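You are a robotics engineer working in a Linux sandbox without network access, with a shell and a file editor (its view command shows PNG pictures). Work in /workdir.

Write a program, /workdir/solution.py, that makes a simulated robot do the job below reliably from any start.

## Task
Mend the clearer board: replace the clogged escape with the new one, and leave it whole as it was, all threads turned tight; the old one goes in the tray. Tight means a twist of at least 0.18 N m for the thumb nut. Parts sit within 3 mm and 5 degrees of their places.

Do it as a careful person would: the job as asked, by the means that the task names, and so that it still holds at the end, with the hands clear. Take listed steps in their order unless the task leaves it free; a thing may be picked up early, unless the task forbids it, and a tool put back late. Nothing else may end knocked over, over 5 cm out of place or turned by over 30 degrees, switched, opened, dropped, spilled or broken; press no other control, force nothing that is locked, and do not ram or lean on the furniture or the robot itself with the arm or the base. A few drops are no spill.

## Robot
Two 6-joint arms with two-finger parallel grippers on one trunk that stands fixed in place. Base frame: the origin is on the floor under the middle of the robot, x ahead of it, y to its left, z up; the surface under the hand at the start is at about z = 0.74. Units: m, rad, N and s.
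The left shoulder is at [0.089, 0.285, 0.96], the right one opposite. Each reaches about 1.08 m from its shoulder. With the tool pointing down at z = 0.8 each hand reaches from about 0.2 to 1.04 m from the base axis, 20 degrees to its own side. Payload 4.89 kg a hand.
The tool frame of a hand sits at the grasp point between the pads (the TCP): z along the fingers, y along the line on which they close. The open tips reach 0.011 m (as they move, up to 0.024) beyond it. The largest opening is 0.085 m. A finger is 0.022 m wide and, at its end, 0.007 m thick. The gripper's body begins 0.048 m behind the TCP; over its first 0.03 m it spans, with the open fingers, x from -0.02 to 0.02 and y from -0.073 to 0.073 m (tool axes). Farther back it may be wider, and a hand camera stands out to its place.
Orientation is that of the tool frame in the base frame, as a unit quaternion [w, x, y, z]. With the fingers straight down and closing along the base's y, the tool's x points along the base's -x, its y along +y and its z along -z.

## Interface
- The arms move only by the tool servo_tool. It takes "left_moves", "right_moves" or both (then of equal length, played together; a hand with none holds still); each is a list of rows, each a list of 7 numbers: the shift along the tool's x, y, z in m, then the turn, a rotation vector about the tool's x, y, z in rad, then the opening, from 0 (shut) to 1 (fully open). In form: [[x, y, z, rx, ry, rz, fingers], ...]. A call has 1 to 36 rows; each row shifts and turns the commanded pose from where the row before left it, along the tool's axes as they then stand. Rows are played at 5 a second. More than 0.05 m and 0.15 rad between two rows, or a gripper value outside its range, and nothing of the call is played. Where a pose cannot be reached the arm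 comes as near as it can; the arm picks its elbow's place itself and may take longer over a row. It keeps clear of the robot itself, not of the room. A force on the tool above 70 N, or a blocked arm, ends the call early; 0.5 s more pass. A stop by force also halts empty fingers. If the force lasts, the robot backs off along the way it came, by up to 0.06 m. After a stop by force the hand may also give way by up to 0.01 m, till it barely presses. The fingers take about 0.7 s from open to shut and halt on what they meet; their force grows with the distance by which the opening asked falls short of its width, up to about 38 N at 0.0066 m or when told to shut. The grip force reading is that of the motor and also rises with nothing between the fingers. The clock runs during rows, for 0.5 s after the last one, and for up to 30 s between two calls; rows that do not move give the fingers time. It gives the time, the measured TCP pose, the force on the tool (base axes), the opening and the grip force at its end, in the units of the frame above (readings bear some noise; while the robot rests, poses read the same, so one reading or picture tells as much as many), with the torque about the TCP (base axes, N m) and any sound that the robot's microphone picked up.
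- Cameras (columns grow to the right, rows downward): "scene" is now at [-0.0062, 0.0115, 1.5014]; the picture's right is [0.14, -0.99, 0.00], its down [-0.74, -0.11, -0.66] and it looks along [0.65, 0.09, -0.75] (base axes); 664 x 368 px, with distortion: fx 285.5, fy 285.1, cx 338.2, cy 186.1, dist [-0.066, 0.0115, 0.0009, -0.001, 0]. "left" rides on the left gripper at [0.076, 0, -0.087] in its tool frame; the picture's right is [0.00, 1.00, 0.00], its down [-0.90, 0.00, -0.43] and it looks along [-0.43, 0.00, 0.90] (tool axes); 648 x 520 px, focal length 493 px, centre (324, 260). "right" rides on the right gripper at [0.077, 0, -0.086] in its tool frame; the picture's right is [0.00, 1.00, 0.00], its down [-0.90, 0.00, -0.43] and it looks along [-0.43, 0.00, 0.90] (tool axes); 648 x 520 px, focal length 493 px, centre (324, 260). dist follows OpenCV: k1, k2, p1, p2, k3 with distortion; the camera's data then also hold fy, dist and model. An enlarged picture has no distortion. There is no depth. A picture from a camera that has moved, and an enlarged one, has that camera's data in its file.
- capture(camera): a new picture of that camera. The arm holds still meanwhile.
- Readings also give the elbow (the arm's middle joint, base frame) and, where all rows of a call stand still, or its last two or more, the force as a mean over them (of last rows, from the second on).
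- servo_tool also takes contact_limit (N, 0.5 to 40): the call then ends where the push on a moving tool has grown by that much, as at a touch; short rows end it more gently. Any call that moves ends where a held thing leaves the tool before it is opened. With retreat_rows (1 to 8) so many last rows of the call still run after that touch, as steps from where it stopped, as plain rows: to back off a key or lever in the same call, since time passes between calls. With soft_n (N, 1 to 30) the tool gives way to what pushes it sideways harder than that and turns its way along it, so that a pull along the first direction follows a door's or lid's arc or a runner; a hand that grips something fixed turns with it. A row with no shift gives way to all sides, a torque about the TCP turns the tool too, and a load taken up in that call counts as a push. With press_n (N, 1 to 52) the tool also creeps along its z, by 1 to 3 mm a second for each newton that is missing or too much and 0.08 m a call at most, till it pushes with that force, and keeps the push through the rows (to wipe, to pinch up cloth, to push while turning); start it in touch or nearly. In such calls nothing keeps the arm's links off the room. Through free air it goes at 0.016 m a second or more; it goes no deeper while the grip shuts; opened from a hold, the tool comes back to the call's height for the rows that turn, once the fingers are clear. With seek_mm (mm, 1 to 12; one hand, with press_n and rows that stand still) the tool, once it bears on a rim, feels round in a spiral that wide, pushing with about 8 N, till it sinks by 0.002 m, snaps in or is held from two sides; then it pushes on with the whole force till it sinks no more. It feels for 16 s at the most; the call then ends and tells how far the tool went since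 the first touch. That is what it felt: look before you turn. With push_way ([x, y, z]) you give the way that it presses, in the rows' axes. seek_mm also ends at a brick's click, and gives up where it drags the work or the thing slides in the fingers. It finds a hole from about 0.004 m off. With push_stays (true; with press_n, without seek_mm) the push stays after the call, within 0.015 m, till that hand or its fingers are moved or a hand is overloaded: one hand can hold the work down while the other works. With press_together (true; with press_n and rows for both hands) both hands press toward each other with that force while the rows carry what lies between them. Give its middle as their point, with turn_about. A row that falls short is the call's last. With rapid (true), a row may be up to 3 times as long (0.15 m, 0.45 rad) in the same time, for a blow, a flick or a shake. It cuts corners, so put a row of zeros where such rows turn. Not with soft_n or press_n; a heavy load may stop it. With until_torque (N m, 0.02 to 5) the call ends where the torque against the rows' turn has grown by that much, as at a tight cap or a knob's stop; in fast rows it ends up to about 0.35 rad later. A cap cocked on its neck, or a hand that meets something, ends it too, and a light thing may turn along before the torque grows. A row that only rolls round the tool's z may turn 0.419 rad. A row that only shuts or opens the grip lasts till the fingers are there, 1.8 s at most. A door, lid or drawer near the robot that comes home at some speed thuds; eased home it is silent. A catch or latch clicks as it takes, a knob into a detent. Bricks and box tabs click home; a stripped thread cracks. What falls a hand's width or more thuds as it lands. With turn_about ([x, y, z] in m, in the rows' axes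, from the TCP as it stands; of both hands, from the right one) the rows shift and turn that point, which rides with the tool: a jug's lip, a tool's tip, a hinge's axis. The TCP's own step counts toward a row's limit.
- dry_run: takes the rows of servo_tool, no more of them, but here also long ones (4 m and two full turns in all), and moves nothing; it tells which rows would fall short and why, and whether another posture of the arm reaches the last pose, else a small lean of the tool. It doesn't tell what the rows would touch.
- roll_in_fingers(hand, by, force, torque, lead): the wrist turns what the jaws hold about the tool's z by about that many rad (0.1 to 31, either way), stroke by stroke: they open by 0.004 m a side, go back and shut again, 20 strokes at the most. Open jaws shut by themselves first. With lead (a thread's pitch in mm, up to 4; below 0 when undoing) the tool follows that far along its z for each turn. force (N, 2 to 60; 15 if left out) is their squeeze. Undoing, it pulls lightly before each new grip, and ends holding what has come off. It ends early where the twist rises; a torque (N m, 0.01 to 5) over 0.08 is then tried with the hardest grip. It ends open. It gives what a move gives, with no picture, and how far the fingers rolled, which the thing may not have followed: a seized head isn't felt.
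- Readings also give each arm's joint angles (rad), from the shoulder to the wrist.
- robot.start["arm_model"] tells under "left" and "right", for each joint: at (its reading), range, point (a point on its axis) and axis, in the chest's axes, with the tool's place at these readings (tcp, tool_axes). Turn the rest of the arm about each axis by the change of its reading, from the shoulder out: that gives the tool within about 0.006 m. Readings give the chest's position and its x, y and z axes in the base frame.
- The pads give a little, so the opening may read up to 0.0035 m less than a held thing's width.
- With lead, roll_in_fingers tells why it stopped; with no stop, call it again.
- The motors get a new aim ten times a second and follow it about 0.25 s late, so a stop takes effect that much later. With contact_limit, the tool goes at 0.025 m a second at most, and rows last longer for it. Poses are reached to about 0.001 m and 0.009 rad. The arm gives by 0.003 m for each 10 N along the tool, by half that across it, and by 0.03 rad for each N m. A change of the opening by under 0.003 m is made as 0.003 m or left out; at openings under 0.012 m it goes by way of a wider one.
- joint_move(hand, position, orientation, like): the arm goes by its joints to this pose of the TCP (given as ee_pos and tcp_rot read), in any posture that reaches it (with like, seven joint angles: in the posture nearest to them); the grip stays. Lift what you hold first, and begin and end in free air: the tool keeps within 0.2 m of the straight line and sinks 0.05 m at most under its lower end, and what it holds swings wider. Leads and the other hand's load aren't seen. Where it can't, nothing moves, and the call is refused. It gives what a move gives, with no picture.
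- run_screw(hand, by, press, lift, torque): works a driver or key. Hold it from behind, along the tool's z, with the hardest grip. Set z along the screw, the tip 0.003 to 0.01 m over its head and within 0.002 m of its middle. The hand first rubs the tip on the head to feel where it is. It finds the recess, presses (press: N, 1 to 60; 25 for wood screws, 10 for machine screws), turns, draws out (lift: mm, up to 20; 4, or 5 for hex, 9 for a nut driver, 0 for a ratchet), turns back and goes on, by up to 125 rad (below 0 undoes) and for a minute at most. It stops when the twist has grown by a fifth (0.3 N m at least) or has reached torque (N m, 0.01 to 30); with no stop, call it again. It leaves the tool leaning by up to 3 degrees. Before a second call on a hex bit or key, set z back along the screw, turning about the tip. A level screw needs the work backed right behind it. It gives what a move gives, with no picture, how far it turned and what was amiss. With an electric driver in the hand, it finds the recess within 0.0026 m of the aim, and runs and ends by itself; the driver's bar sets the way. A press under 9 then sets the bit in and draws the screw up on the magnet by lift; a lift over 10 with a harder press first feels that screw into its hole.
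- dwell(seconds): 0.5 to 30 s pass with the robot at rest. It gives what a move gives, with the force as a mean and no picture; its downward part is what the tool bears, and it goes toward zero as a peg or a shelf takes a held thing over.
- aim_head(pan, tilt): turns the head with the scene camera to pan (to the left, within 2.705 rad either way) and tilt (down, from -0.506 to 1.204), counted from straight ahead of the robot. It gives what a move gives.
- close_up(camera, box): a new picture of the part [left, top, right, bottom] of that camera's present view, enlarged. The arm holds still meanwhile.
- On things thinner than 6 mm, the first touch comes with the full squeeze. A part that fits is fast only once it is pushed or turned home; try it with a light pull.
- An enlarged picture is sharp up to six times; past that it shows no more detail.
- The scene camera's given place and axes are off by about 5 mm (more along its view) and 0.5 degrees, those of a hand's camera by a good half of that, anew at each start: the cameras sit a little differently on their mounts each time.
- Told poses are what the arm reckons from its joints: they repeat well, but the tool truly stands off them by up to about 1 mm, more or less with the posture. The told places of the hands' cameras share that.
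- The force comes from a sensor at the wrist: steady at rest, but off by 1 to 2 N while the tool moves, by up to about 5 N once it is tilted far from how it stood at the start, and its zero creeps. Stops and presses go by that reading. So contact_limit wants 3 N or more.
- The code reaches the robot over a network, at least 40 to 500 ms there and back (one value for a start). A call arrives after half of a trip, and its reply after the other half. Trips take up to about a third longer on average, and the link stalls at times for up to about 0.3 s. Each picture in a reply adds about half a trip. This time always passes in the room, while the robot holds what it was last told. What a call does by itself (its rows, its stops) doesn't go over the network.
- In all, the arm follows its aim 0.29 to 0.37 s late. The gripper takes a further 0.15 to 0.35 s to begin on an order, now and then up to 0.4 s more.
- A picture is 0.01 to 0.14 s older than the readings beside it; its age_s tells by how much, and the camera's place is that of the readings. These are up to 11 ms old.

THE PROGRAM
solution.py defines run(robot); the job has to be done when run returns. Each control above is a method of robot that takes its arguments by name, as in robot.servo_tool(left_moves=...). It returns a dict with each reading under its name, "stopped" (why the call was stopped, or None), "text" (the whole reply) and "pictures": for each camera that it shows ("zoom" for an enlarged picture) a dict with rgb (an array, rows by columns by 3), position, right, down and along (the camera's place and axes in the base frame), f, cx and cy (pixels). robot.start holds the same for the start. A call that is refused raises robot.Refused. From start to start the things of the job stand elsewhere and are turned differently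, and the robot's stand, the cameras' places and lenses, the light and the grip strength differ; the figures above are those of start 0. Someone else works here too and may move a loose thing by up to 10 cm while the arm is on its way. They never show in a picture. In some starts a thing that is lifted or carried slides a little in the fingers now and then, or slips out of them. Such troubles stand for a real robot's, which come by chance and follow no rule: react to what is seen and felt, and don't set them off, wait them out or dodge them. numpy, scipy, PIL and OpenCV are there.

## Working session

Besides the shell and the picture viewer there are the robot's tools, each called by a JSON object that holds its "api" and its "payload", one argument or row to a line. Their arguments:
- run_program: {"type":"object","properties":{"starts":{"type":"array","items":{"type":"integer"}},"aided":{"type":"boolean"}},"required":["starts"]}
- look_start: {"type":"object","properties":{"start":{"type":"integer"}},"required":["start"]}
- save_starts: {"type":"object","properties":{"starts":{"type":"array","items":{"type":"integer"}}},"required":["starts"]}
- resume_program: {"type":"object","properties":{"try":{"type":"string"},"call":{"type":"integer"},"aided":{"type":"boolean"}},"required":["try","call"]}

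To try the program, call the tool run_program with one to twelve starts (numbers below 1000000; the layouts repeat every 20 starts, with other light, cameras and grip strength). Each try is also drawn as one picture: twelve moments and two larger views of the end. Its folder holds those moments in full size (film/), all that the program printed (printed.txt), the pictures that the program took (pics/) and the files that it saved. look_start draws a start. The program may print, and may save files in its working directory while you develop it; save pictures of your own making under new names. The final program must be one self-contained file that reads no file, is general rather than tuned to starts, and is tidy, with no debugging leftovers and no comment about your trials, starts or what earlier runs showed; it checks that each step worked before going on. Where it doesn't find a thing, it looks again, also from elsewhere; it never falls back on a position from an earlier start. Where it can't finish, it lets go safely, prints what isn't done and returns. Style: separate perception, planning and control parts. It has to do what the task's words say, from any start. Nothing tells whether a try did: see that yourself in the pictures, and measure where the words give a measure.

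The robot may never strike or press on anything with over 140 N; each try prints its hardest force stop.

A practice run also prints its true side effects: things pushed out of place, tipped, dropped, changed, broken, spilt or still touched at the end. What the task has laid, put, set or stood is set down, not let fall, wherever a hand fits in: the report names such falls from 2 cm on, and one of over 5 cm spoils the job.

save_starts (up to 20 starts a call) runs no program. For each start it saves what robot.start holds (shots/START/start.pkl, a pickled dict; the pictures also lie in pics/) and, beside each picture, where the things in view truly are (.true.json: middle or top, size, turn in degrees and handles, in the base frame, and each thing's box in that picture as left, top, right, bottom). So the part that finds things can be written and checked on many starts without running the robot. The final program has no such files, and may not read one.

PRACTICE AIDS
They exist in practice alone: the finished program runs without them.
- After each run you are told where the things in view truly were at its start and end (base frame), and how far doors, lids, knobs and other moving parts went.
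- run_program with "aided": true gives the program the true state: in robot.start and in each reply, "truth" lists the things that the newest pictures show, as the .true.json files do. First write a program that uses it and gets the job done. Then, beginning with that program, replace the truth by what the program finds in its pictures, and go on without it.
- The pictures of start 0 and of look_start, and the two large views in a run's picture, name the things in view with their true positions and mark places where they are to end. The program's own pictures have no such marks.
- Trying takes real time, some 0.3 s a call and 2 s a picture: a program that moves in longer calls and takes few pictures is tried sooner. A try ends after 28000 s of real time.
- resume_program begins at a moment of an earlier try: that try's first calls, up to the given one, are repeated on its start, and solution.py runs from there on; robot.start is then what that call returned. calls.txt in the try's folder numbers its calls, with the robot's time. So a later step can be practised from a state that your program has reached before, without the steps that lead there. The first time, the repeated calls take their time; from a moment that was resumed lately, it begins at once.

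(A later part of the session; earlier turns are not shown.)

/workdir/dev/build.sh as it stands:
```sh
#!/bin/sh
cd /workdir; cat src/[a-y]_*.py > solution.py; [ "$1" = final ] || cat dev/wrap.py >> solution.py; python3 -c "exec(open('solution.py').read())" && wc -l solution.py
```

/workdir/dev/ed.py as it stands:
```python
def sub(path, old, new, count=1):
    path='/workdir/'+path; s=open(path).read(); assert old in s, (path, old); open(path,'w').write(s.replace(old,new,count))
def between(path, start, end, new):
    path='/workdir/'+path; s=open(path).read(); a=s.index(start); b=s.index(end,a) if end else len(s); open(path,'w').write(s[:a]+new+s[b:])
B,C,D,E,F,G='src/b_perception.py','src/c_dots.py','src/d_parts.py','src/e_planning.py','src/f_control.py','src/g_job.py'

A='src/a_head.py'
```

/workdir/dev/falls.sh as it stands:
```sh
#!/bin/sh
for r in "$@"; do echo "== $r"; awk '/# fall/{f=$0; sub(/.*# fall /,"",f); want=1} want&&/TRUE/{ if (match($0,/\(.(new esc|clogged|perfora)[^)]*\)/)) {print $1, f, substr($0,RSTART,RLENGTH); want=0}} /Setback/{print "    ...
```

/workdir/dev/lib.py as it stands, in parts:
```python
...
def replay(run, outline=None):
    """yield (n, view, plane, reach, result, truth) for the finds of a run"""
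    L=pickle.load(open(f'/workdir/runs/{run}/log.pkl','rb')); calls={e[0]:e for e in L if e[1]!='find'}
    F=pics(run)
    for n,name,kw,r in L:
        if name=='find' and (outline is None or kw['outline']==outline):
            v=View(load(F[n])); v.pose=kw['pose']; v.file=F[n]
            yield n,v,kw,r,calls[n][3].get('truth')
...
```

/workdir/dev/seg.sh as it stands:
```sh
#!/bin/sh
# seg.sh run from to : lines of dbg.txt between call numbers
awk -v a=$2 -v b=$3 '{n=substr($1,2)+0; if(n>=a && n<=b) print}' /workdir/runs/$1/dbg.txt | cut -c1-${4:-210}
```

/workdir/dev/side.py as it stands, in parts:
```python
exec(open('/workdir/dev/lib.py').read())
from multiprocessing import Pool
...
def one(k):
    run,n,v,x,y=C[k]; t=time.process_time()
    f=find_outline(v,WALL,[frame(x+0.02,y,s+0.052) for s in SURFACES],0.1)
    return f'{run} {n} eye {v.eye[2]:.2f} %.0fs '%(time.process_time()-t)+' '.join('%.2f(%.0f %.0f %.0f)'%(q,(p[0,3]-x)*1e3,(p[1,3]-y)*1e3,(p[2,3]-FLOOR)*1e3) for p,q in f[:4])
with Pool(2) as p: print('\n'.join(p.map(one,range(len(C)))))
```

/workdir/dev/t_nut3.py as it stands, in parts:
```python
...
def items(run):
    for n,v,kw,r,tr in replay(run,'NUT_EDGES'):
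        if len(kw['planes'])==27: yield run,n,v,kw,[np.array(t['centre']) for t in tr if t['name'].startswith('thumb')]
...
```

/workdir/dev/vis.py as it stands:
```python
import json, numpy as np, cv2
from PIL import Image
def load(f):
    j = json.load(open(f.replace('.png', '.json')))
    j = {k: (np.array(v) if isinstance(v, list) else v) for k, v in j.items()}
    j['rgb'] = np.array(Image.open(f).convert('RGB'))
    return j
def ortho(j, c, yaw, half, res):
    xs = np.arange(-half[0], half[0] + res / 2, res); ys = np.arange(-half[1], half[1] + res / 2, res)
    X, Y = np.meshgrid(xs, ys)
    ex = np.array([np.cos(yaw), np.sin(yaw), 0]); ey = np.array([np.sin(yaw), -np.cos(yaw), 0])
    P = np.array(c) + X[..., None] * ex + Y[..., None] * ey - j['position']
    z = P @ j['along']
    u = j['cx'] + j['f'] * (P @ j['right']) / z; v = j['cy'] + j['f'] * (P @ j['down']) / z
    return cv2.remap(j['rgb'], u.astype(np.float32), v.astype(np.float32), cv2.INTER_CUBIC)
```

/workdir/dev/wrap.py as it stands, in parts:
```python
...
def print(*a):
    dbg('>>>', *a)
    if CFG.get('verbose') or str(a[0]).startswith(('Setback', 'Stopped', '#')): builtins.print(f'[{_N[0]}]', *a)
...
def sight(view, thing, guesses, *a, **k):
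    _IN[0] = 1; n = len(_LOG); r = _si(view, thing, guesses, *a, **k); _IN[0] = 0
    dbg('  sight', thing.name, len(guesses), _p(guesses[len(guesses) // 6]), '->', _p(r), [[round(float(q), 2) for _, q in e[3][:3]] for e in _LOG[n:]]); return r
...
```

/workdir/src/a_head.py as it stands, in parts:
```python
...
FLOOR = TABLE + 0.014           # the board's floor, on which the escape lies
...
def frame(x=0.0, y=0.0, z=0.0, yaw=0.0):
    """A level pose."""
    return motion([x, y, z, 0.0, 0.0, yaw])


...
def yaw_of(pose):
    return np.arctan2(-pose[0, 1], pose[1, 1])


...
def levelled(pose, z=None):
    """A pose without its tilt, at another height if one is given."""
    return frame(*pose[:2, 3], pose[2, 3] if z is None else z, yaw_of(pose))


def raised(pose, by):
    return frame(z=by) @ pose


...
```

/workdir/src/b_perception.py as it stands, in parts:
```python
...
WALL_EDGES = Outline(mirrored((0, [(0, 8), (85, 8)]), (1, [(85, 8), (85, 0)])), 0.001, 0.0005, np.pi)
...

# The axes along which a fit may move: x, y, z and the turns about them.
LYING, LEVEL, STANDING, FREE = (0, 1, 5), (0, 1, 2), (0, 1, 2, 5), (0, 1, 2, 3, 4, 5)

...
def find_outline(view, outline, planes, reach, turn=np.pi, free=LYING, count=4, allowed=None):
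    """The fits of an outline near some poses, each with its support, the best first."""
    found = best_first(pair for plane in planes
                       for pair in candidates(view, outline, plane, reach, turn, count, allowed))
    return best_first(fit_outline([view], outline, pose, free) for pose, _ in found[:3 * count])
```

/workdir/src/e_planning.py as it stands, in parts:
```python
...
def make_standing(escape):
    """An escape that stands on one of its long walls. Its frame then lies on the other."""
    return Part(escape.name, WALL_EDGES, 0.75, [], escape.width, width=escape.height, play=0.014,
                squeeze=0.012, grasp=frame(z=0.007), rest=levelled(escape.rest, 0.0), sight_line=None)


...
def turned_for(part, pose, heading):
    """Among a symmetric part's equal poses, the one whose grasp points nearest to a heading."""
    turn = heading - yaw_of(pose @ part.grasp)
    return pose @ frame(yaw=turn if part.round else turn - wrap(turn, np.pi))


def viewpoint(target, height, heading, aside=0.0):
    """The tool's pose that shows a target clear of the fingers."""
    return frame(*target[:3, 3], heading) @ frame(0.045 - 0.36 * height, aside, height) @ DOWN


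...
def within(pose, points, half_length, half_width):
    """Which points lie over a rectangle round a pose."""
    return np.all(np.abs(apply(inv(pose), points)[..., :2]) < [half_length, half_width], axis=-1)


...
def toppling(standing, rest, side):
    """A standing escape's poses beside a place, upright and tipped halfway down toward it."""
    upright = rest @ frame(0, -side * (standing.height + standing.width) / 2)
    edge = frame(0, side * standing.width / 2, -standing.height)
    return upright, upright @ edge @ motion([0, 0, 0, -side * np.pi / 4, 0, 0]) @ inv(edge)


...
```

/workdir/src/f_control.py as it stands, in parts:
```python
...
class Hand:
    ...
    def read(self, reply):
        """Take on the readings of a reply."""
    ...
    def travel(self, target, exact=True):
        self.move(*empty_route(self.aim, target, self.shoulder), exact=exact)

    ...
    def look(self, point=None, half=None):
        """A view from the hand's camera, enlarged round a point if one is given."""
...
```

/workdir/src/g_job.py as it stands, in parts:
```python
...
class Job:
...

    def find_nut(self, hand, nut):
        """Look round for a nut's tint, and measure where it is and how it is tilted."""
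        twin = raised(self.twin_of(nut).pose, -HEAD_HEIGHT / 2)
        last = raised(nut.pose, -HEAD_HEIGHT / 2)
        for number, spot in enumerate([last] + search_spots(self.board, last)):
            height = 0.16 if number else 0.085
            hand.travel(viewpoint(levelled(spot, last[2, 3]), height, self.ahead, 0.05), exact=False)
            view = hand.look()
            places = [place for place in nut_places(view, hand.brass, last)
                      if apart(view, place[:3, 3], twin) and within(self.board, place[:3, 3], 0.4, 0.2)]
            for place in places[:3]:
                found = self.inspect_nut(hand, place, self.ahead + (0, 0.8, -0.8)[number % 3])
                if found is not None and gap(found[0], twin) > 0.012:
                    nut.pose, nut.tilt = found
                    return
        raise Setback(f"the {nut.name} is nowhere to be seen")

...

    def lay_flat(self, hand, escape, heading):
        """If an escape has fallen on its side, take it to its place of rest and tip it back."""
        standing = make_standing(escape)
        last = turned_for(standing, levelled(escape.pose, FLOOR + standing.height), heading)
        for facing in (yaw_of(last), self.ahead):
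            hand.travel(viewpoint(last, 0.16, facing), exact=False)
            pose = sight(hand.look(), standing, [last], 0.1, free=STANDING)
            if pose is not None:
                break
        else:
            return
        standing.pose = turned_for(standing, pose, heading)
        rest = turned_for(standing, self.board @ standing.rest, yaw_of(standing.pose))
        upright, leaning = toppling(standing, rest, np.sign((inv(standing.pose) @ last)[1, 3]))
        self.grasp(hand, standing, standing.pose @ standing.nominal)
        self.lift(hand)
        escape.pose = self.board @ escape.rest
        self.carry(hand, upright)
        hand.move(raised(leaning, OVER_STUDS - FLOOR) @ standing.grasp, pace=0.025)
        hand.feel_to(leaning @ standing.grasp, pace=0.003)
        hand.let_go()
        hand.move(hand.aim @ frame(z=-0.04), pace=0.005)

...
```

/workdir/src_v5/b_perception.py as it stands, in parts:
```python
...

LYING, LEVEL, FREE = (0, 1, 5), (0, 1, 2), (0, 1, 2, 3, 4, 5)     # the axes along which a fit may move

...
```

View /workdir/pics/m.png

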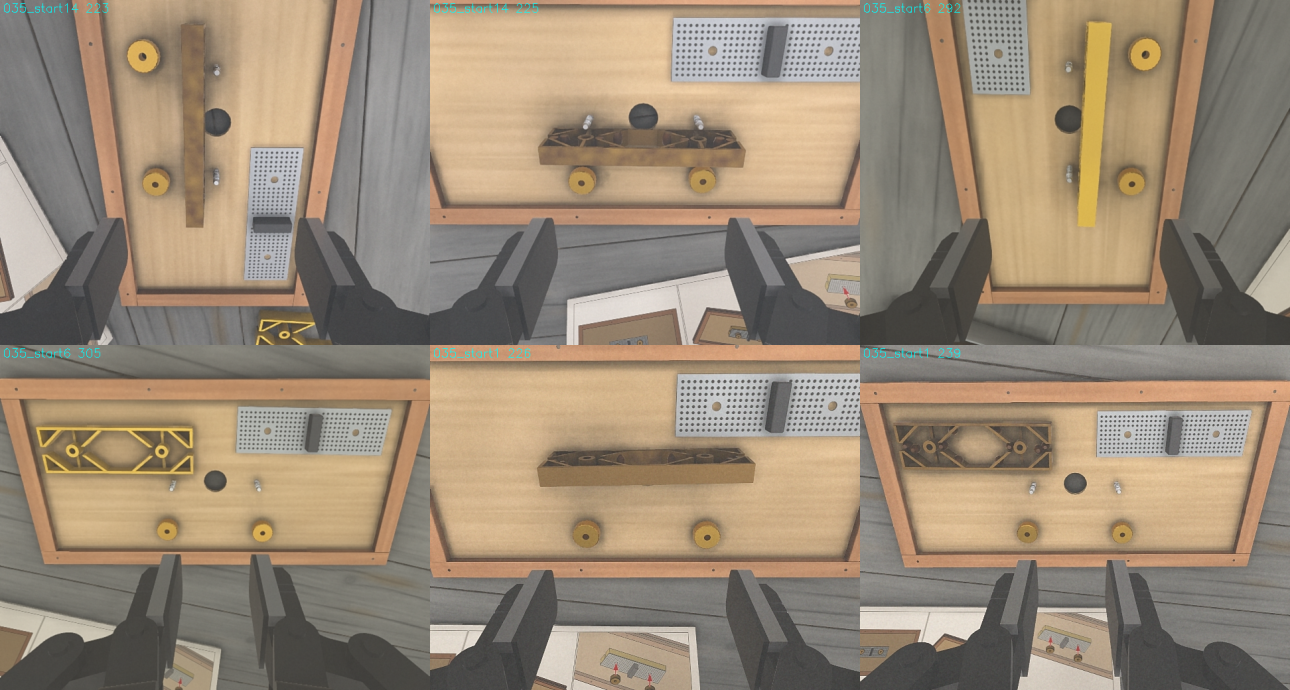

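```bash
cd /workdir; python3 - <<'E'
exec(open('dev/lib.py').read())
for run in ('035_start1','035_start14','035_start6','035_start3'):
    for n,v,kw,r,truth in replay(run,'WALL_EDGES'):
        t=[t for t in truth or [] if 'escape' in t['name'] and t.get('tilt',0)>80]
        c=np.array(t[0]['centre'][:2]) if t else np.zeros(2)
        print(run,n,'aside %.0f'%(1e3*(inv(frame(*c,0,yaw_of(kw['plane'])))@v.pose)[1,3]),' '.join('%.2f(%.0f %.0f %.0f)'%(q,*(p[:2,3]-c)*1e3,(p[2,3]-FLOOR)*1e3) for p,q in r[:4]))
E
dev/seg.sh 035_start3 222 250 190 | grep -v "  find"
```

```text
035_start1 224 aside -9 0.56(-71 -27 61) 0.50(99 -4 62) 0.21(100 -12 62) 0.10(-70 -34 62)
035_start1 226 aside 82 0.79(-1 -0 51) 0.25(81 -2 62) 0.12(80 7 62) 0.12(81 -6 63)
035_start14 223 aside 18 0.73(62 -28 62) 0.62(62 -28 62) 0.62(-107 -6 63) 0.06(-105 11 63)
035_start14 225 aside 107 0.25(48 2 64) 0.19(46 -17 63) 0.12(58 77 65) 0.06(59 86 66)
035_start14 243 aside 18 0.73(62 -29 62) 0.62(-107 -6 63) 0.10(61 -36 62) 0.10(-108 -11 63)
035_start14 245 aside 108 0.31(47 -17 62) 0.31(49 2 63) 0.31(49 2 63) 0.06(46 -26 63)
035_start14 262 aside 19 0.73(62 -27 62) 0.62(-107 -7 63) 0.10(-108 -14 63) 0.06(-106 6 63)
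035_start14 264 aside 109 0.25(48 -17 61) 0.25(50 1 61) 0.06(47 -24 61) 0.00(51 8 61)
035_start14 286 aside 19 0.73(62 -29 62) 0.62(-108 -7 63) 0.62(-108 -7 63) 0.06(-106 4 63)
035_start14 288 aside 108 0.38(45 -18 66) 0.38(45 -18 66) 0.25(48 3 64) 0.25(48 3 64)
035_start6 292 aside -13 0.94(-1 2 52) 0.62(-105 -9 63) 0.62(61 33 63) 0.00(59 40 63)
035_start6 350 aside -27 0.98(-1 1 52) 0.73(-117 -12 63) 0.73(49 28 63) 0.00(-118 -6 63)
035_start3 290 aside 12 1.00(2 -0 51) 0.83(103 20 64) 0.73(-67 19 63) 0.00(-67 5 63)
[222]    TRUE [('clogged', 0.401, 0.051, 0.778, -92.0, 43), ('perfora', 0.361, 0.162, 0.762, -91.0, 0)]
[222]   sight tray 1 (606.1 -271.3 772.0 | -8.5 tilt 0.0) -> (607.9 -275.5 772.0 | -8.8 tilt 0.0) [[0.97, 0.97, 0.95]]
[223]    r t500 19 rows  [419.   72.4 887.7] j7 -0.834 F [1.4, 0.5, 0.6] Tz 0.03 w 0.0852 0.0  
[224]   sight clogged escape 45 (420.7 54.6 788.0 | 89.1 tilt 6.9) -> (396.7 50.0 783.5 | 88.7 tilt 42.9) [[0.85, 0.53, 0.18]]
[225]    r t532 6 rows  [395.4  67.4 863.5] j7 -0.813 F [1.3, 0.3, 0.3] Tz 0.02 w 0.0852 0.1  
[226]   sight clogged escape 45 (396.7 50.0 788.0 | 88.7 tilt 6.9) -> (396.4 49.9 783.5 | 88.4 tilt 42.9) [[0.77, 0.6, 0.24]]
[227]    r t564 1 rows  [395.4  67.4 863.6] j7 -0.812 F [1.4, 0.2, -0.1] Tz 0.02 w 0.058 0.0  
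[228]    r t566 7 rows  [356.   51.6 826.9] j7 -0.658 F [2.2, 1.5, 0.9] Tz -0.13 w 0.058 0.1  
[229]    r t569 12 rows {'contact_limit': 4.0} [383.4  52.3 796.6] j7 -0.71 F [2.5, 1.4, 0.8] Tz -0.14 w 0.058 0.1  
[230]    r t570 1 rows  [383.3  52.3 796.9] j7 -0.71 F [2.6, 0.9, 1.5] Tz -0.07 w 0.0472 0.7  
[231]    r t571 1 rows  [383.8  52.2 796.5] j7 -0.702 F [3.2, 1.6, 0.9] Tz -0.15 w 0.064 0.1  
[231] >>> Setback: the clogged escape is not between the fingers as it should be
[232]    r t578 27 rows  [ 366.1   53.9 1044.8] j7 0.766 F [1.7, 0.6, 0.1] Tz 0.0 w 0.064 0.0  
[233]    TRUE [('clearer', 0.423, 0.052, 0.761, -90.0, 0), ('clogged', 0.402, 0.051, 0.778, -91.0, 37), ('thumb n', 0.484, -0.008, 0.762, -92.0, 0), ('thumb n', 0.486, 0.111, 0.762, -103.0, 
[233]   sight board 1 (423.0 51.3 764.0 | 89.7 tilt 0.0) -> (423.6 49.9 764.0 | 89.9 tilt 0.0) [[0.94, 0.8, 0.79]]
[234]    r t580 1 rows  [ 366.1   53.8 1044.7] j7 0.763 F [1.6, 0.7, 0.2] Tz 0.02 w 0.0852 0.1  
[235]    r t584 18 rows  [ 603.4 -293.2  952.3] j7 -1.429 F [1.2, 0.4, -0.6] Tz 0.01 w 0.0852 0.1  
[236]   sight tray 1 (607.9 -275.5 772.0 | -8.8 tilt 0.0) -> (607.8 -275.2 772.0 | -8.8 tilt 0.0) [[0.97, 0.97, 0.5]]
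[237]    r t589 20 rows  [388.5  67.3 872.1] j7 -0.803 F [1.5, 0.4, 0.8] Tz 0.03 w 0.0852 0.0  
[238]   sight clogged escape 45 (389.9 49.0 788.0 | 88.7 tilt 6.9) -> None [[0.39, 0.35, 0.27]]
[239]    r t624 19 rows  [350.7  50.9 982.8] j7 0.77 F [2.4, 0.7, 0.1] Tz 0.01 w 0.0852 0.0  
[240]   sight clogged escape 45 (389.9 49.0 788.0 | 88.7 tilt 6.9) -> (398.1 49.1 783.8 | 87.8 tilt 37.8) [[0.87, 0.87, 0.87]]
[241]    r t658 18 rows  [397.2  66.7 864. ] j7 -0.792 F [1.6, 0.2, 0.5] Tz 0.01 w 0.0852 0.1  
[242]   sight clogged escape 45 (398.1 49.1 788.0 | 87.8 tilt 6.9) -> (398.0 49.4 783.9 | 87.8 tilt 37.3) [[0.75, 0.75, 0.43]]
[243]    r t690 1 rows  [397.2  66.7 864.2] j7 -0.792 F [1.6, 0.4, 0.8] Tz 0.01 w 0.058 0.1  
[244]    r t692 6 rows  [365.5  52.2 824.4] j7 -0.681 F [1.6, 1.3, 1.1] Tz -0.08 w 0.058 0.0  
[245]    r t694 11 rows {'contact_limit': 4.0} [389.1  51.3 794.8] j7 -0.723 F [2.3, 1.6, 0.4] Tz -0.12 w 0.058 0.1  
[246]    r t696 1 rows  [389.1  51.4 794.9] j7 -0.712 F [1.9, 1.9, 0.9] Tz -0.13 w 0.052 22.2  
[246] grasp ('clogged escape', 'in board', '(-0.5 25.6 29.9 | -2.1 tilt 37.3)', array([ 0.34, -0.39,  5.98]))
[247]    r t698 6 rows {'contact_limit': 5.0} [389.1  51.2 817.4] j7 -0.712 F [1.7, 1.3, 0.2] Tz -0.13 w 0.052 21.9  
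[248]    TRUE [('clogged', 0.402, 0.051, 0.8, -91.0, 37)]
[248]   sight clogged escape 20 (398.0 49.2 806.4 | 88.1 tilt 25.9) -> (398.4 49.4 806.3 | 87.6 tilt 37.2) [[0.75, 0.74, 0.74]]
[248] check_grasp ('clogged escape', array([ 0.2 ,  0.1 ,  6.32, -0.03, -0.45, -0.06]))
[249]    r t703 6 rows  [396.6  51.7 820.4] j7 -0.808 F [1.7, 0.5, -0.3] Tz 0.03 w 0.052 21.7  
[250]    r t705 8 rows  [423.  -97.9 820. ] j7 -1.079 F [2.1, 0.8, 0.2] Tz 0.0 w 0.052 22.0  
```

```bash
cd /workdir; cat > dev/side2.py <<'E'
exec(open('/workdir/dev/lib.py').read())
BD={'035_start1':frame(0.587,-0.074,FLOOR,np.radians(97)),'035_start14':frame(0.763,0.133,FLOOR,np.radians(82)),'035_start6':frame(0.608,-0.008,FLOOR,np.radians(104)),'035_start3':frame(0.422,0.051,FLOOR,np.radians(90))}
for run,board in BD.items():
    for n,v,kw,r,truth in replay(run,'WALL_EDGES'):
        t=[t for t in truth or [] if 'escape' in t['name'] and t.get('tilt',0)>80]
        c=np.array(t[0]['centre'][:2]) if t else np.zeros(2)
        r=find_outline(v,WALL_EDGES,[kw['plane'],raised(kw['plane'],0.002)],0.1,allowed=lambda p: within(board,p,0.15,0.07))
        print(run,n,'aside %.0f'%(1e3*(inv(frame(*c,0,yaw_of(kw['plane'])))@v.pose)[1,3]),' '.join('%.2f(%.0f %.0f %.0f)'%(q,*(p[:2,3]-c)*1e3,(p[2,3]-FLOOR)*1e3) for p,q in r[:6]))
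E
python3 dev/side2.py
```

```text
035_start1 224 aside -9 0.94(-1 -1 52) 0.94(-1 -3 54) 0.31(-0 -7 52) 0.19(-2 4 52) 0.19(-3 11 54) 0.19(0 -10 54)
035_start1 226 aside 82 0.85(-1 -0 52) 0.62(-2 -1 54) 0.12(-3 5 54) 0.12(-2 6 52) 0.06(-1 -8 54) 0.06(-4 14 54)
035_start14 223 aside 18 0.93(-3 -3 54) 0.81(-2 -1 52) 0.06(-2 3 54) 0.06(-1 5 52) 0.06(-1 10 54) 0.06(0 15 52)
035_start14 225 aside 107 0.69(-2 -0 52) 0.56(-3 1 54) 0.38(-17 12 52) 0.25(-18 12 54) 0.25(-20 -4 54) 0.12(-2 8 54)
035_start14 243 aside 18 0.81(-2 -1 52) 0.56(-2 -0 54) 0.38(-3 -6 52) 0.25(0 15 52) 0.19(-4 -12 54) 0.12(0 15 54)
035_start14 245 aside 108 0.82(-2 -0 52) 0.56(-3 1 54) 0.31(-19 -0 52) 0.19(-4 -10 52) 0.19(-18 12 54) 0.12(-1 7 52)
035_start14 262 aside 19 0.96(-2 -1 52) 0.69(-2 -1 54) 0.38(-3 -5 52) 0.12(-1 9 54) 0.12(-0 15 54) 0.06(-1 9 52)
035_start14 264 aside 109 0.75(-2 -0 52) 0.50(-3 1 54) 0.31(-2 2 52) 0.25(-3 -2 52) 0.19(-19 -0 52) 0.12(-3 4 54)
035_start14 286 aside 19 0.88(-2 -1 52) 0.81(-3 -2 54) 0.50(-3 -6 52) 0.12(-1 6 52) 0.06(-0 15 54) 0.06(0 16 52)
035_start14 288 aside 108 0.70(-2 -0 52) 0.50(-3 -1 54) 0.38(-4 -3 54) 0.31(-3 -4 52) 0.12(-17 12 52) 0.12(-19 -1 52)
035_start6 292 aside -13 0.94(-1 2 52) 0.38(-1 2 54) 0.31(-2 7 52) 0.19(-0 -2 52) 0.06(-3 9 54) 0.00(1 -6 54)
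035_start6 350 aside -27 0.97(-1 1 52) 0.50(-1 1 54) 0.31(-2 6 52) 0.19(0 -3 52) 0.19(-0 -2 54) 0.12(-3 8 54)
035_start3 290 aside 12 0.94(2 -0 52) 0.88(2 1 54) 0.50(2 -0 54) 0.06(2 7 52) 0.00(2 -8 52) 0.00(2 -7 54)
```

```bash
cd /workdir; python3 - <<'E'
exec(open('dev/ed.py').read())
sub(B,'''# The axes along which a fit may move: x, y, z and the turns about them.
LYING, LEVEL, STANDING, FREE = (0, 1, 5), (0, 1, 2), (0, 1, 2, 5), (0, 1, 2, 3, 4, 5)''','LYING, LEVEL, FREE = (0, 1, 5), (0, 1, 2), (0, 1, 2, 3, 4, 5)     # the axes along which a fit may move')
sub(E,'WALL_EDGES, 0.75,','WALL_EDGES, 0.65,')
between(G,'    def lay_flat(self','        rest = turned_for(standing','''    def lay_flat(self, hand, escape, heading):
        """If an escape has fallen on its side, take it to its place of rest and tip it back."""
        standing = make_standing(escape)
        last = turned_for(standing, levelled(escape.pose, FLOOR + standing.height), heading)
        pose = self.find_standing(hand, standing, last)
        if pose is None:
            return
        standing.pose = turned_for(standing, pose, heading)
''')
sub(G,'    def find_nut(self','''    def find_standing(self, hand, standing, last):
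        """The pose of an escape that stands on its side on the board, near its last one, or None."""
        for facing in (yaw_of(last), self.ahead):
            hand.travel(viewpoint(last, 0.16, facing), exact=False)
            pose = sight(hand.look(), standing, [last, raised(last, self.cover.height)], 0.1,
                         allowed=lambda points: within(self.board, points, 0.15, 0.07))
            if pose is not None:
                return pose
        return None

    def find_nut(self''')
sub(G,'''        upright, leaning = toppling(standing, rest, np.sign((inv(standing.pose) @ last)[1, 3]))
''','''        back = np.sign((inv(standing.pose) @ last)[1, 3])
        upright, leaning = toppling(standing, rest, back)
''')
E
awk 'length>110{print FILENAME": "FNR": "length}' src/*.py; dev/build.sh; grep -n "def lay_flat" -A22 src/g_job.py
echo '{"mode":"falls","n":[0,3,2],"wide":0.0005,"turn":0.01,"attempts":5,"spots":1,"ways":[[[0,0.0025],[0,0.0035]],[[0,-0.0025],[0,-0.0035]]]}' > dev/cfg.json
```

```text
1794 solution.py
283:    def lay_flat(self, hand, escape, heading):
284-        """If an escape has fallen on its side, take it to its place of rest and tip it back."""
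285-        standing = make_standing(escape)
286-        last = turned_for(standing, levelled(escape.pose, FLOOR + standing.height), heading)
287-        pose = self.find_standing(hand, standing, last)
288-        if pose is None:
289-            return
290-        standing.pose = turned_for(standing, pose, heading)
291-        rest = turned_for(standing, self.board @ standing.rest, yaw_of(standing.pose))
292-        back = np.sign((inv(standing.pose) @ last)[1, 3])
293-        upright, leaning = toppling(standing, rest, back)
294-        self.grasp(hand, standing, standing.pose @ standing.nominal)
295-        self.lift(hand)
296-        escape.pose = self.board @ escape.rest
297-        self.carry(hand, upright)
298-        hand.move(raised(leaning, OVER_STUDS - FLOOR) @ standing.grasp, pace=0.025)
299-        hand.feel_to(leaning @ standing.grasp, pace=0.003)
300-        hand.let_go()
301-        hand.move(hand.aim @ frame(z=-0.04), pace=0.005)
302-
303-    def pick_nut(self, hand, nut):
304-        """Take a nut up: undo it if it is on a stud, and stand it up first if it has tipped over."""
305-        hand.set_fingers(max(hand.opening, nut.width + 0.014))
```

{"api": "run_program", "payload": {
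  "starts": [14,8,11,19],
  "aided": true
}}

```text
start 14: the program ran to its end; ended at 1302 s after 499 calls; force stops 0; side effects: none; picture: runs/036_start14/film.png
truly, at the start (base frame, m): clearer board middle [0.763, 0.132, 0.761], turned -98.0 degrees; new escape middle [0.662, 0.443, 0.748], turned -12.0 degrees; perforated cover middle [0.763, 0.132, 0.778], turned -98.0 degrees; thumb nut middle [0.77, 0.182, 0.78], turned -98.0 degrees; thumb nut middle [0.756, 0.083, 0.78], turned -98.0 degrees; clogged escape middle [0.763, 0.132, 0.762], turned -98.0 degrees; tray top [0.671, -0.233, 0.744], turned -84.0 degrees; tray middle [0.671, -0.233, 0.756], turned -84.0 degrees
truly, at the end (base frame, m): clearer board middle [0.762, 0.133, 0.761], turned -98.0 degrees; new escape middle [0.642, 0.038, 0.771], turned -97.0 degrees; thumb nut middle [0.816, 0.064, 0.762], turned -131.0 degrees; clogged escape middle [0.671, -0.235, 0.752], turned -174.0 degrees; tray top [0.671, -0.233, 0.744], turned -84.0 degrees; separator middle [0.725, -0.711, 0.792], turned 0.0 degrees; separator middle [0.725, -0.746, 0.792], turned 0.0 degrees; separator middle [0.725, -0.779, 0.792], turned 0.0 degrees; tray middle [0.671, -0.233, 0.756], turned -84.0 degrees; comb section middle [0.569, -0.892, 0.794], turned -92.0 degrees; comb section middle [0.651, -0.892, 0.794], turned -87.0 degrees
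[235] Setback: the clogged escape is nowhere to be seen
[314] Setback: the new escape was hemmed in, and has to be taken anew from a free place
[361] Setback: the left hand did not get where it was sent
[394] Setback: the board is nowhere to be seen
[428] Setback: the board is nowhere to be seen
[464] Setback: the board is nowhere to be seen
[498] Setback: the board is nowhere to be seen
[498] Stopped, as there were too many setbacks. Not done: fitting the new escape, fitting the cover.

start 8: the program ran to its end; ended at 1223 s after 440 calls; force stops 0; side effects: none; picture: runs/036_start8/film.png
truly, at the start (base frame, m): clearer board middle [0.541, 0.078, 0.761], turned -104.0 degrees; new escape middle [0.54, 0.455, 0.748], turned 157.0 degrees; perforated cover middle [0.541, 0.078, 0.778], turned -104.0 degrees; thumb nut middle [0.553, 0.126, 0.78], turned -104.0 degrees; thumb nut middle [0.529, 0.029, 0.78], turned -104.0 degrees; clogged escape middle [0.541, 0.078, 0.762], turned -104.0 degrees; tray top [0.638, -0.284, 0.744], turned -74.0 degrees; tray middle [0.638, -0.284, 0.756], turned -74.0 degrees; leaflet middle [0.892, 0.06, 0.873], turned -75.0 degrees; clay plant pot middle [0.95, -0.39, 0.81], turned -98.0 degrees
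truly, at the end (base frame, m): clearer board middle [0.541, 0.078, 0.761], turned -104.0 degrees; new escape middle [0.541, 0.078, 0.762], turned 76.0 degrees; perforated cover middle [0.541, 0.078, 0.778], turned -104.0 degrees; thumb nut middle [0.614, 0.122, 0.762], turned -137.0 degrees; thumb nut middle [0.588, 0.004, 0.762], turned -134.0 degrees; clogged escape middle [0.639, -0.284, 0.752], turned -163.0 degrees; tray top [0.638, -0.284, 0.744], turned -74.0 degrees; separator middle [0.575, -0.761, 0.792], turned 0.0 degrees; separator middle [0.575, -0.796, 0.792], turned 0.0 degrees; separator middle [0.575, -0.829, 0.792], turned 0.0 degrees
[277] Setback: the clogged escape is nowhere to be seen
[322] Setback: the clogged escape is nowhere to be seen
[334] Setback: the clogged escape was hemmed in, and has to be taken anew from a free place

start 11: the program ran to its end; ended at 1135 s after 394 calls; force stops 0; side effects: none; picture: runs/036_start11/film.png
truly, at the start (base frame, m): clearer board middle [0.643, 0.137, 0.761], turned -95.0 degrees; new escape middle [0.573, 0.504, 0.748], turned 164.0 degrees; perforated cover middle [0.643, 0.137, 0.778], turned -95.0 degrees; thumb nut middle [0.648, 0.187, 0.78], turned -95.0 degrees; thumb nut middle [0.638, 0.087, 0.78], turned -95.0 degrees; clogged escape middle [0.643, 0.137, 0.762], turned -95.0 degrees; tray top [0.524, -0.243, 0.744], turned -74.0 degrees; tray middle [0.524, -0.243, 0.756], turned -74.0 degrees
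truly, at the end (base frame, m): clearer board middle [0.643, 0.137, 0.761], turned -95.0 degrees; new escape middle [0.643, 0.138, 0.762], turned 85.0 degrees; perforated cover middle [0.643, 0.137, 0.778], turned -95.0 degrees; thumb nut middle [0.711, 0.191, 0.762], turned -131.0 degrees; thumb nut middle [0.699, 0.071, 0.762], turned -130.0 degrees; clogged escape middle [0.524, -0.245, 0.752], turned -164.0 degrees; tray top [0.524, -0.243, 0.744], turned -74.0 degrees; separator middle [0.625, -0.711, 0.792], turned 0.0 degrees; separator middle [0.625, -0.746, 0.792], turned 0.0 degrees; separator middle [0.625, -0.779, 0.792], turned 0.0 degrees; comb section middle [0.469, -0.892, 0.794], turned -92.0 degrees; comb section middle [0.551, -0.892, 0.794], turned -87.0 degrees; comb section middle [0.633, -0.892, 0.794], turned -91.0 degrees; comb section middle [0.715, -0.892, 0.794], turned -88.0 degrees
[248] Setback: the clogged escape is nowhere to be seen
[258] Setback: the board is nowhere to be seen
[333] Setback: the new escape is not between the fingers as it should be

start 19: the program ran to its end; ended at 1128 s after 394 calls; force stops 0; side effects: none; picture: runs/036_start19/film.png
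truly, at the start (base frame, m): clearer board middle [0.572, 0.13, 0.761], turned -88.0 degrees; new escape middle [0.558, 0.456, 0.748], turned 178.0 degrees; perforated cover middle [0.572, 0.13, 0.778], turned -88.0 degrees; thumb nut middle [0.571, 0.18, 0.78], turned -88.0 degrees; thumb nut middle [0.574, 0.08, 0.78], turned -88.0 degrees; clogged escape middle [0.572, 0.13, 0.762], turned -88.0 degrees; tray top [0.477, -0.222, 0.744], turned -108.0 degrees; tray middle [0.477, -0.222, 0.756], turned -108.0 degrees; leaflet middle [0.859, 0.045, 0.873], turned -84.0 degrees
truly, at the end (base frame, m): clearer board middle [0.572, 0.13, 0.761], turned -88.0 degrees; new escape middle [0.572, 0.13, 0.762], turned 92.0 degrees; perforated cover middle [0.573, 0.13, 0.778], turned -88.0 degrees; thumb nut middle [0.633, 0.192, 0.762], turned -129.0 degrees; thumb nut middle [0.635, 0.073, 0.762], turned -103.0 degrees; clogged escape middle [0.476, -0.223, 0.752], turned 162.0 degrees; tray top [0.477, -0.222, 0.744], turned -108.0 degrees; separator middle [0.575, -0.761, 0.792], turned 0.0 degrees; separator middle [0.575, -0.796, 0.792], turned 0.0 degrees; separator middle [0.575, -0.829, 0.792], turned 0.0 degrees
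[248] Setback: the clogged escape is nowhere to be seen
[296] Setback: the clogged escape is nowhere to be seen
```

```bash
cd /workdir; dev/falls.sh 036_start14 036_start8 036_start11 036_start19; dev/seg.sh 036_start14 343 368 260 | grep -v "  find"; echo; dev/seg.sh 036_start11 244 260 220 | grep -v "  find"
```

```text
== 036_start14
[208] clogged escape [ 0.37 -3.48 -2.33] ('clogged', 0.795, 0.127, 0.78, -99.0, 90)
       [235] the clogged escape is nowhere to be seen
[252] clogged escape [-3.44  2.73 -6.8 ] ('clogged', 0.751, 0.127, 0.762, -102.0, 0)
[266] clogged escape [ 1.42 -2.52 -3.35] ('clogged', 0.763, 0.133, 0.762, -98.0, 0)
[307] new escape [ 3.35  2.78 15.62] ('new esc', 0.743, 0.136, 0.778, -99.0, 43)
       [314] the new escape was hemmed in, and has to be taken 
[337] new escape [-0.06  3.16 -7.77] ('new esc', 0.746, 0.136, 0.78, -98.0, 90)
       [361] the left hand did not get where it was sent
       [394] the board is nowhere to be seen
       [428] the board is nowhere to be seen
       [464] the board is nowhere to be seen
       [498] the board is nowhere to be seen
== 036_start8
[236] clogged escape [  0.56   4.24 -13.52] ('clogged', 0.541, 0.078, 0.762, -103.0, 0)
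[250] clogged escape [-0.8  -4.2   4.33] ('clogged', 0.57, 0.068, 0.78, -104.0, 90)
       [277] the clogged escape is nowhere to be seen
[294] clogged escape [  3.05   2.54 -14.49] ('clogged', 0.517, 0.085, 0.78, -107.0, 90)
       [322] the clogged escape is nowhere to be seen
       [334] the clogged escape was hemmed in, and has to be ta
[384] new escape [2.21 2.09 6.42] ('new esc', 0.533, 0.087, 0.762, 74.0, 0)
[398] new escape [-3.45 -2.53  3.04] ('new esc', 0.541, 0.078, 0.762, 76.0, 0)
== 036_start11
[217] clogged escape [ 1.05  3.49 -3.95] ('clogged', 0.625, 0.138, 0.78, -95.0, 90)
       [248] the clogged escape is nowhere to be seen
       [258] the board is nowhere to be seen
[283] clogged escape [ 0.45 -3.74  0.38] ('clogged', 0.643, 0.137, 0.762, -96.0, 0)
[307] clogged escape [ 2.26 -2.44  3.65] ('clogged', 0.642, 0.137, 0.798, -95.0, 0)
       [333] the new escape is not between the fingers as it sh
[352] new escape [ 0.55 -2.32 12.83] ('new esc', 0.642, 0.137, 0.762, 85.0, 0)
== 036_start19
[209] clogged escape [-1.43 -3.71  6.75] ('clogged', 0.574, 0.131, 0.783, -86.0, 8)
[221] clogged escape [ 0.17  3.18 -6.05] ('clogged', 0.55, 0.129, 0.78, -88.0, 90)
       [248] the clogged escape is nowhere to be seen
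[265] clogged escape [-0.19  3.51 12.98] ('clogged', 0.557, 0.129, 0.78, -86.0, 90)
       [296] the clogged escape is nowhere to be seen
[340] new escape [-2.31  3.19 -1.17] ('new esc', 0.564, 0.122, 0.762, 91.0, 0)
[354] new escape [  2.26   2.98 -25.35] ('new esc', 0.57, 0.131, 0.783, 90.0, 8)
[349]    l t1124 19 rows  [760.4 145.9 966.4] j7 -1.515 F [-0.2, -0.1, 0.1] Tz 0.01 w 0.0671 0.1  
[350]   sight new escape 2 (758.0 132.9 806.0 | -98.1 tilt 0.0) -> (746.6 135.6 808.0 | -98.1 tilt 0.0) [[0.94, 0.94, 0.94]]
[351]    l t1128 1 rows  [760.4 146.  966.5] j7 -1.524 F [-0.6, -0.1, 0.2] Tz 0.01 w 0.0299 0.0  
[352]    l t1129 4 rows  [746.5 136.3 845.7] j7 -1.506 F [0.3, 0.3, 0.1] Tz 0.0 w 0.0299 0.0  
[353]    l t1132 9 rows {'contact_limit': 4.0} [747.4 136.7 815.8] j7 -1.508 F [-0.3, -0.5, 0.3] Tz 0.02 w 0.0299 0.1  
[354]    l t1133 1 rows  [747.  136.5 815.9] j7 -1.499 F [-0.1, -0.3, 0.0] Tz 0.01 w 0.0156 18.3  
[354] grasp ('new escape', 'in board', '(1.4 15.2 54.0 | 179.5 tilt 0.0)', array([0.2 , 0.19, 0.17]))
[355]    l t1136 9 rows {'contact_limit': 5.0} [747.1 136.8 851.3] j7 -1.499 F [-0.1, 0.2, -1.3] Tz -0.02 w 0.0156 19.0  
[356]    l t1137 2 rows  [747.1 136.8 851.3] j7 -1.499 F [0.0, 0.3, -1.1] Tz -0.01 w 0.0156 18.5  
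[357]    l t1139 7 rows  [668.9  34.5 851.2] j7 -1.323 F [0.4, 0.4, -0.9] Tz 0.01 w 0.0156 18.7  
[358]    l t1142 7 rows  [706.1  30.  840.8] j7 -1.417 F [-1.6, -0.9, -0.1] Tz -0.11 w 0.0156 18.1  
[359]    l t1143 15 rows {'contact_limit': 4.0} [705.   31.  834.7] j7 -1.417 F [-1.5, -1.0, 0.9] Tz -0.11 w 0.0156 18.6  
[360]    l t1144 1 rows  [705.   31.  834.8] j7 -1.417 F [-1.3, -0.9, 1.0] Tz -0.1 w 0.0276 0.1  
[361]    l t1146 10 rows  [705.9  31.8 838. ] j7 -1.417 F [-1.3, -1.1, 0.3] Tz -0.14 w 0.0276 0.0  
[361] >>> Setback: the left hand did not get where it was sent
[362]    l t1147 26 rows  [704.5  31.9 857.8] j7 -1.422 F [-1.8, -0.9, 0.7] Tz -0.14 w 0.0276 0.0  
[363]    TRUE [('new esc', 0.642, 0.038, 0.771, -97.0, 180)]
[363]   sight board 1 (761.5 132.1 764.0 | 82.4 tilt 0.0) -> None [[]]
[363]   sight board 1 (761.5 132.1 764.0 | 82.4 tilt 0.0) -> None [[0.23, 0.16, 0.16]]
[364]    l t1149 29 rows  [702.4  33.4 878.8] j7 -1.417 F [-2.0, -1.5, 0.4] Tz -0.19 w 0.0276 0.0  
[365]   sight board 1 (761.5 132.1 764.0 | 82.4 tilt 0.0) -> None [[0.26, 0.26, 0.25]]
[366]    l t1151 25 rows  [700.9  33.7 889.5] j7 -1.415 F [-1.7, -0.8, 0.4] Tz -0.12 w 0.0276 0.0  

[244]    r t596 7 rows  [552.8  34.  850.4] j7 -0.935 F [0.1, 0.3, -0.9] Tz 0.0 w 0.0155 21.0  
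[245]    r t598 7 rows  [597.4  29.8 838.6] j7 -1.216 F [0.9, 2.8, 0.7] Tz 0.32 w 0.0155 20.8  
[246]    r t602 14 rows {'contact_limit': 4.0} [597.1  29.8 801.4] j7 -1.216 F [1.2, 2.7, 1.1] Tz 0.31 w 0.0155 20.7  
[247]    r t603 1 rows  [597.1  29.8 801.4] j7 -1.21 F [0.9, 2.7, 1.2] Tz 0.32 w 0.0277 0.2  
[248]    r t606 9 rows  [625.5  26.8 830.2] j7 -1.223 F [0.9, 2.3, 0.9] Tz 0.27 w 0.0277 0.1  
[248] lay_flat 
[248] >>> Setback: the clogged escape is nowhere to be seen
[249]    r t608 26 rows  [ 623.7   27.  1012. ] j7 -1.22 F [1.1, 2.6, 0.4] Tz 0.3 w 0.0277 0.1  
[250]    TRUE [('clogged', 0.585, 0.031, 0.762, -95.0, 0)]
[250]   sight board 1 (642.1 137.4 764.0 | 84.5 tilt 0.0) -> None [[0.34, 0.34, 0.34]]
[250]   sight board 1 (642.1 137.4 764.0 | 84.5 tilt 0.0) -> None [[0.34, 0.34, 0.34]]
[251]    r t610 25 rows  [ 622.5   26.3 1017.3] j7 -1.222 F [1.1, 2.5, 0.7] Tz 0.29 w 0.0277 0.0  
[252]   sight board 1 (642.1 137.4 764.0 | 84.5 tilt 0.0) -> None [[0.42, 0.42, 0.34]]
[253]    r t612 22 rows  [ 621.3   25.6 1022.1] j7 -1.222 F [0.9, 2.8, 0.0] Tz 0.32 w 0.0277 0.0  
[257]    r t618 22 rows  [ 620.1   24.5 1027. ] j7 -1.222 F [0.8, 2.8, 0.9] Tz 0.31 w 0.0277 0.0  
[258]   sight board 1 (642.4 139.3 764.0 | 84.6 tilt 0.0) -> None [[0.37, 0.37, 0.37]]
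[258]   sight board 1 (642.4 139.3 764.0 | 84.6 tilt 0.0) -> None [[0.37, 0.37, 0.37]]
[258] >>> Setback: the board is nowhere to be seen
[259]    r t620 22 rows  [ 618.7   24.5 1035. ] j7 -1.218 F [1.1, 2.6, 0.6] Tz 0.28 w 0.0277 0.1  
[260]   sight board 1 (642.1 137.4 764.0 | 84.5 tilt 0.0) -> None [[0.39, 0.38, 0.38]]
[260]   sight board 1 (642.1 137.4 764.0 | 84.5 tilt 0.0) -> None [[0.39, 0.39, 0.39]]
```

View /workdir/runs/036_start14/film.png

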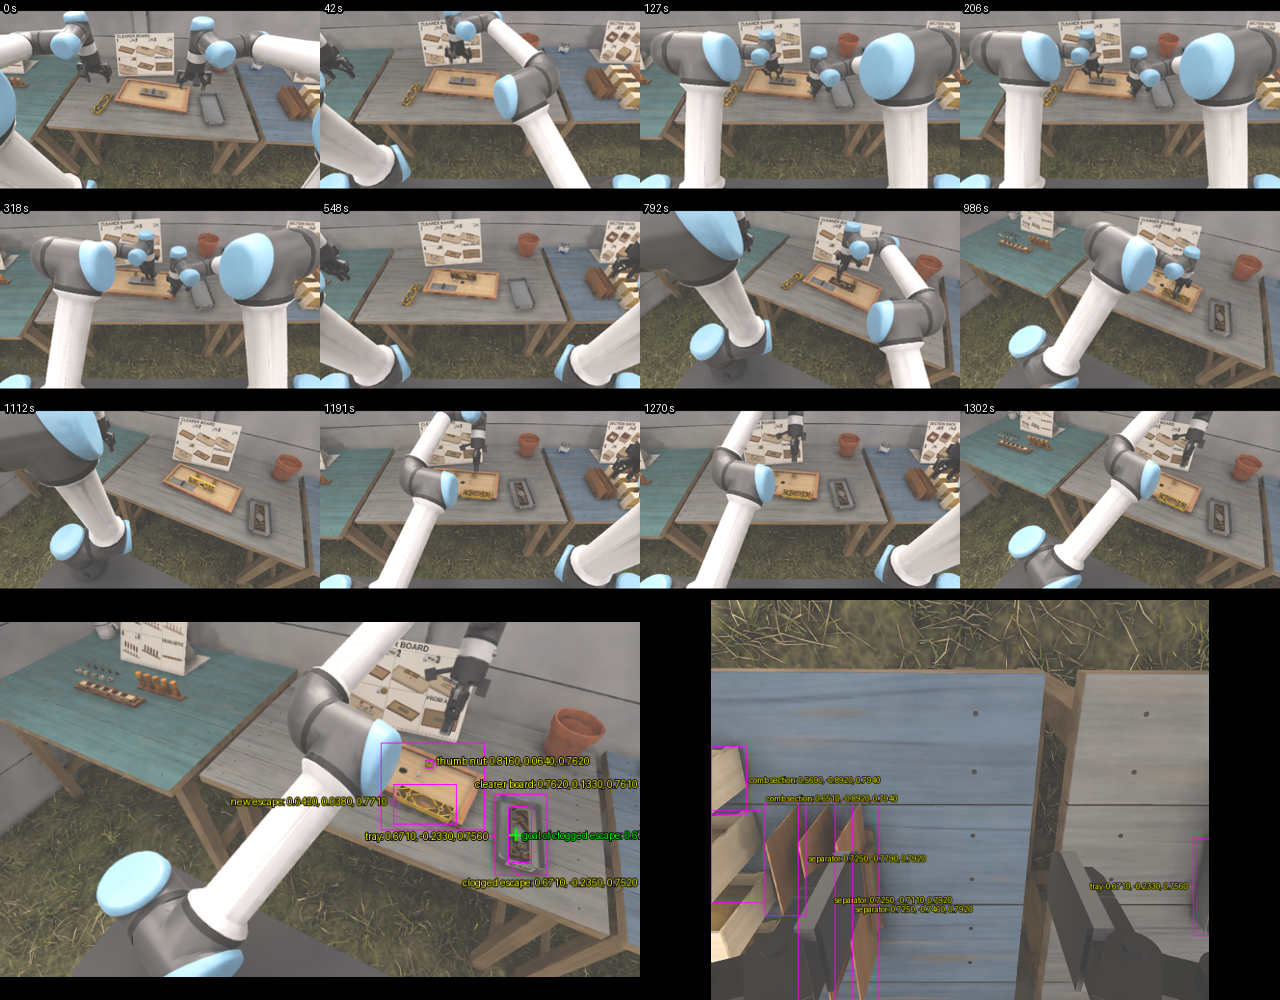

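```bash
cd /workdir; python3 - <<'E'
import pickle, numpy as np
for run,ns,h in (('036_start14',(357,358,359,361,362,364,498),'left'),('036_start11',(245,246,248,249,251,259,261,262,263,264,265,266,267,268),'right')):
    L=pickle.load(open(f'runs/{run}/log.pkl','rb'))
    for n,name,kw,r in L:
        if name=='servo_tool' and n in ns:
            print(n,r['time_s'],len(kw.get(h+'_moves',[])),r['stopped'],r[h+'_ee_pos'],r[h+'_joint angles'],[l[:330] for l in r['text'].split('\n') if not l.startswith(('left_','right_','chest','head','time_s'))])
E
```

```text
357 1139.4 7 None [0.6689, 0.0345, 0.8512] [0.379, 0.684, 0.0, 1.414, 2.1, 1.576, -1.323] ["left joints allow a turn about the tool's z of: [1.745, -4.363]"]
358 1141.6 7 None [0.7061, 0.03, 0.8408] [0.326, 1.388, 0.0, 0.044, 0.77, 1.454, -1.417] ['left hand out of reach, approached as far as the arm can: row 6 (row 6: joint 3 at its end (1 is at the shoulder); short by 0.007 m and 0.105 rad)', "left joints allow a turn about the tool's z of: [1.571, -4.363]"]
359 1143.0 15 None [0.705, 0.031, 0.8347] [0.326, 1.407, 0.0, 0.019, 0.754, 1.454, -1.417] ['left hand out of reach, approached as far as the arm can: row 3 (row 3: joint 3 at its end (1 is at the shoulder); short by 0.004 m and 0.017 rad)', "left joints allow a turn about the tool's z of: [1.571, -4.363]"]
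361 1145.7 10 None [0.7059, 0.0318, 0.838] [0.325, 1.403, 0.0, 0.019, 0.754, 1.454, -1.417] ['left hand out of reach, approached as far as the arm can: row 2 (row 2: joint 3 at its end (1 is at the shoulder); short by 0.006 m and 0.0 rad)', "left joints allow a turn about the tool's z of: [1.571, -4.363]"]
362 1146.7 26 None [0.7045, 0.0319, 0.8578] [0.323, 1.377, 0.0, 0.023, 0.737, 1.45, -1.422] ['left hand out of reach, approached as far as the arm can: row 1 (row 1: joint 3 at its end (1 is at the shoulder); short by 0.021 m and 0.0 rad)', "left joints allow a turn about the tool's z of: [1.571, -4.363]"]
364 1149.0 29 None [0.7024, 0.0334, 0.8788] [0.323, 1.346, 0.0, 0.031, 0.721, 1.45, -1.417] ['left hand out of reach, approached as far as the arm can: row 1 (row 1: joint 3 at its end (1 is at the shoulder); short by 0.022 m and 0.0 rad)', "left joints allow a turn about the tool's z of: [1.571, -4.363]"]
245 598.2 7 None [0.5974, 0.0298, 0.8386] [0.387, 1.033, 0.0, 0.798, 1.108, 1.236, -1.216] ["right joints allow a turn about the tool's z of: [4.189, -1.745]"]
246 601.7 14 None [0.5971, 0.0298, 0.8014] [0.387, 1.068, 0.0, 0.829, 1.175, 1.237, -1.216] ["right joints allow a turn about the tool's z of: [4.189, -1.745]"]
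248 605.9 9 None [0.6255, 0.0268, 0.8302] [0.37, 1.117, 0.0, 0.654, 1.045, 1.243, -1.223] ["right joints allow a turn about the tool's z of: [4.189, -1.745]"]
249 607.5 26 None [0.6237, 0.027, 1.012] [0.372, 1.194, 0.0, 0.031, 0.503, 1.243, -1.22] ['right hand out of reach, approached as far as the arm can: row 5 (row 5: joint 3 at its end (1 is at the shoulder); short by 0.033 m and 0.0 rad)', "right joints allow a turn about the tool's z of: [4.189, -1.745]"]
251 609.7 25 None [0.6225, 0.0263, 1.0173] [0.37, 1.192, 0.0, 0.019, 0.492, 1.241, -1.222] ['right hand out of reach, approached as far as the arm can: row 1 (row 1: joint 3 at its end (1 is at the shoulder); short by 0.029 m and 0.0 rad)', "right joints allow a turn about the tool's z of: [4.189, -1.745]"]
259 620.3 22 None [0.6187, 0.0245, 1.035] [0.37, 1.166, 0.0, 0.019, 0.48, 1.243, -1.218] ['right hand out of reach, approached as far as the arm can: row 1 (row 1: joint 3 at its end (1 is at the shoulder); short by 0.01 m and 0.0 rad)', "right joints allow a turn about the tool's z of: [4.189, -1.745]"]
261 622.6 23 None [0.6168, 0.0229, 1.0431] [0.368, 1.155, 0.0, 0.019, 0.473, 1.241, -1.218] ['right hand out of reach, approached as far as the arm can: row 1 (row 1: joint 3 at its end (1 is at the shoulder); short by 0.03 m and 0.0 rad)', "right joints allow a turn about the tool's z of: [4.189, -1.745]"]
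263 628.6 21 None [0.4981, -0.6015, 1.05] [-0.679, -0.061, 0.0, 1.869, 1.806, 1.573, -0.679] ["right joints allow a turn about the tool's z of: [3.665, -2.269]"]
267 639.0 22 None [0.5878, 0.1425, 1.0442] [0.642, 0.682, 0.0, 0.899, 1.58, 1.567, 0.744] ["right joints allow a turn about the tool's z of: [2.269, -3.665]"]
```

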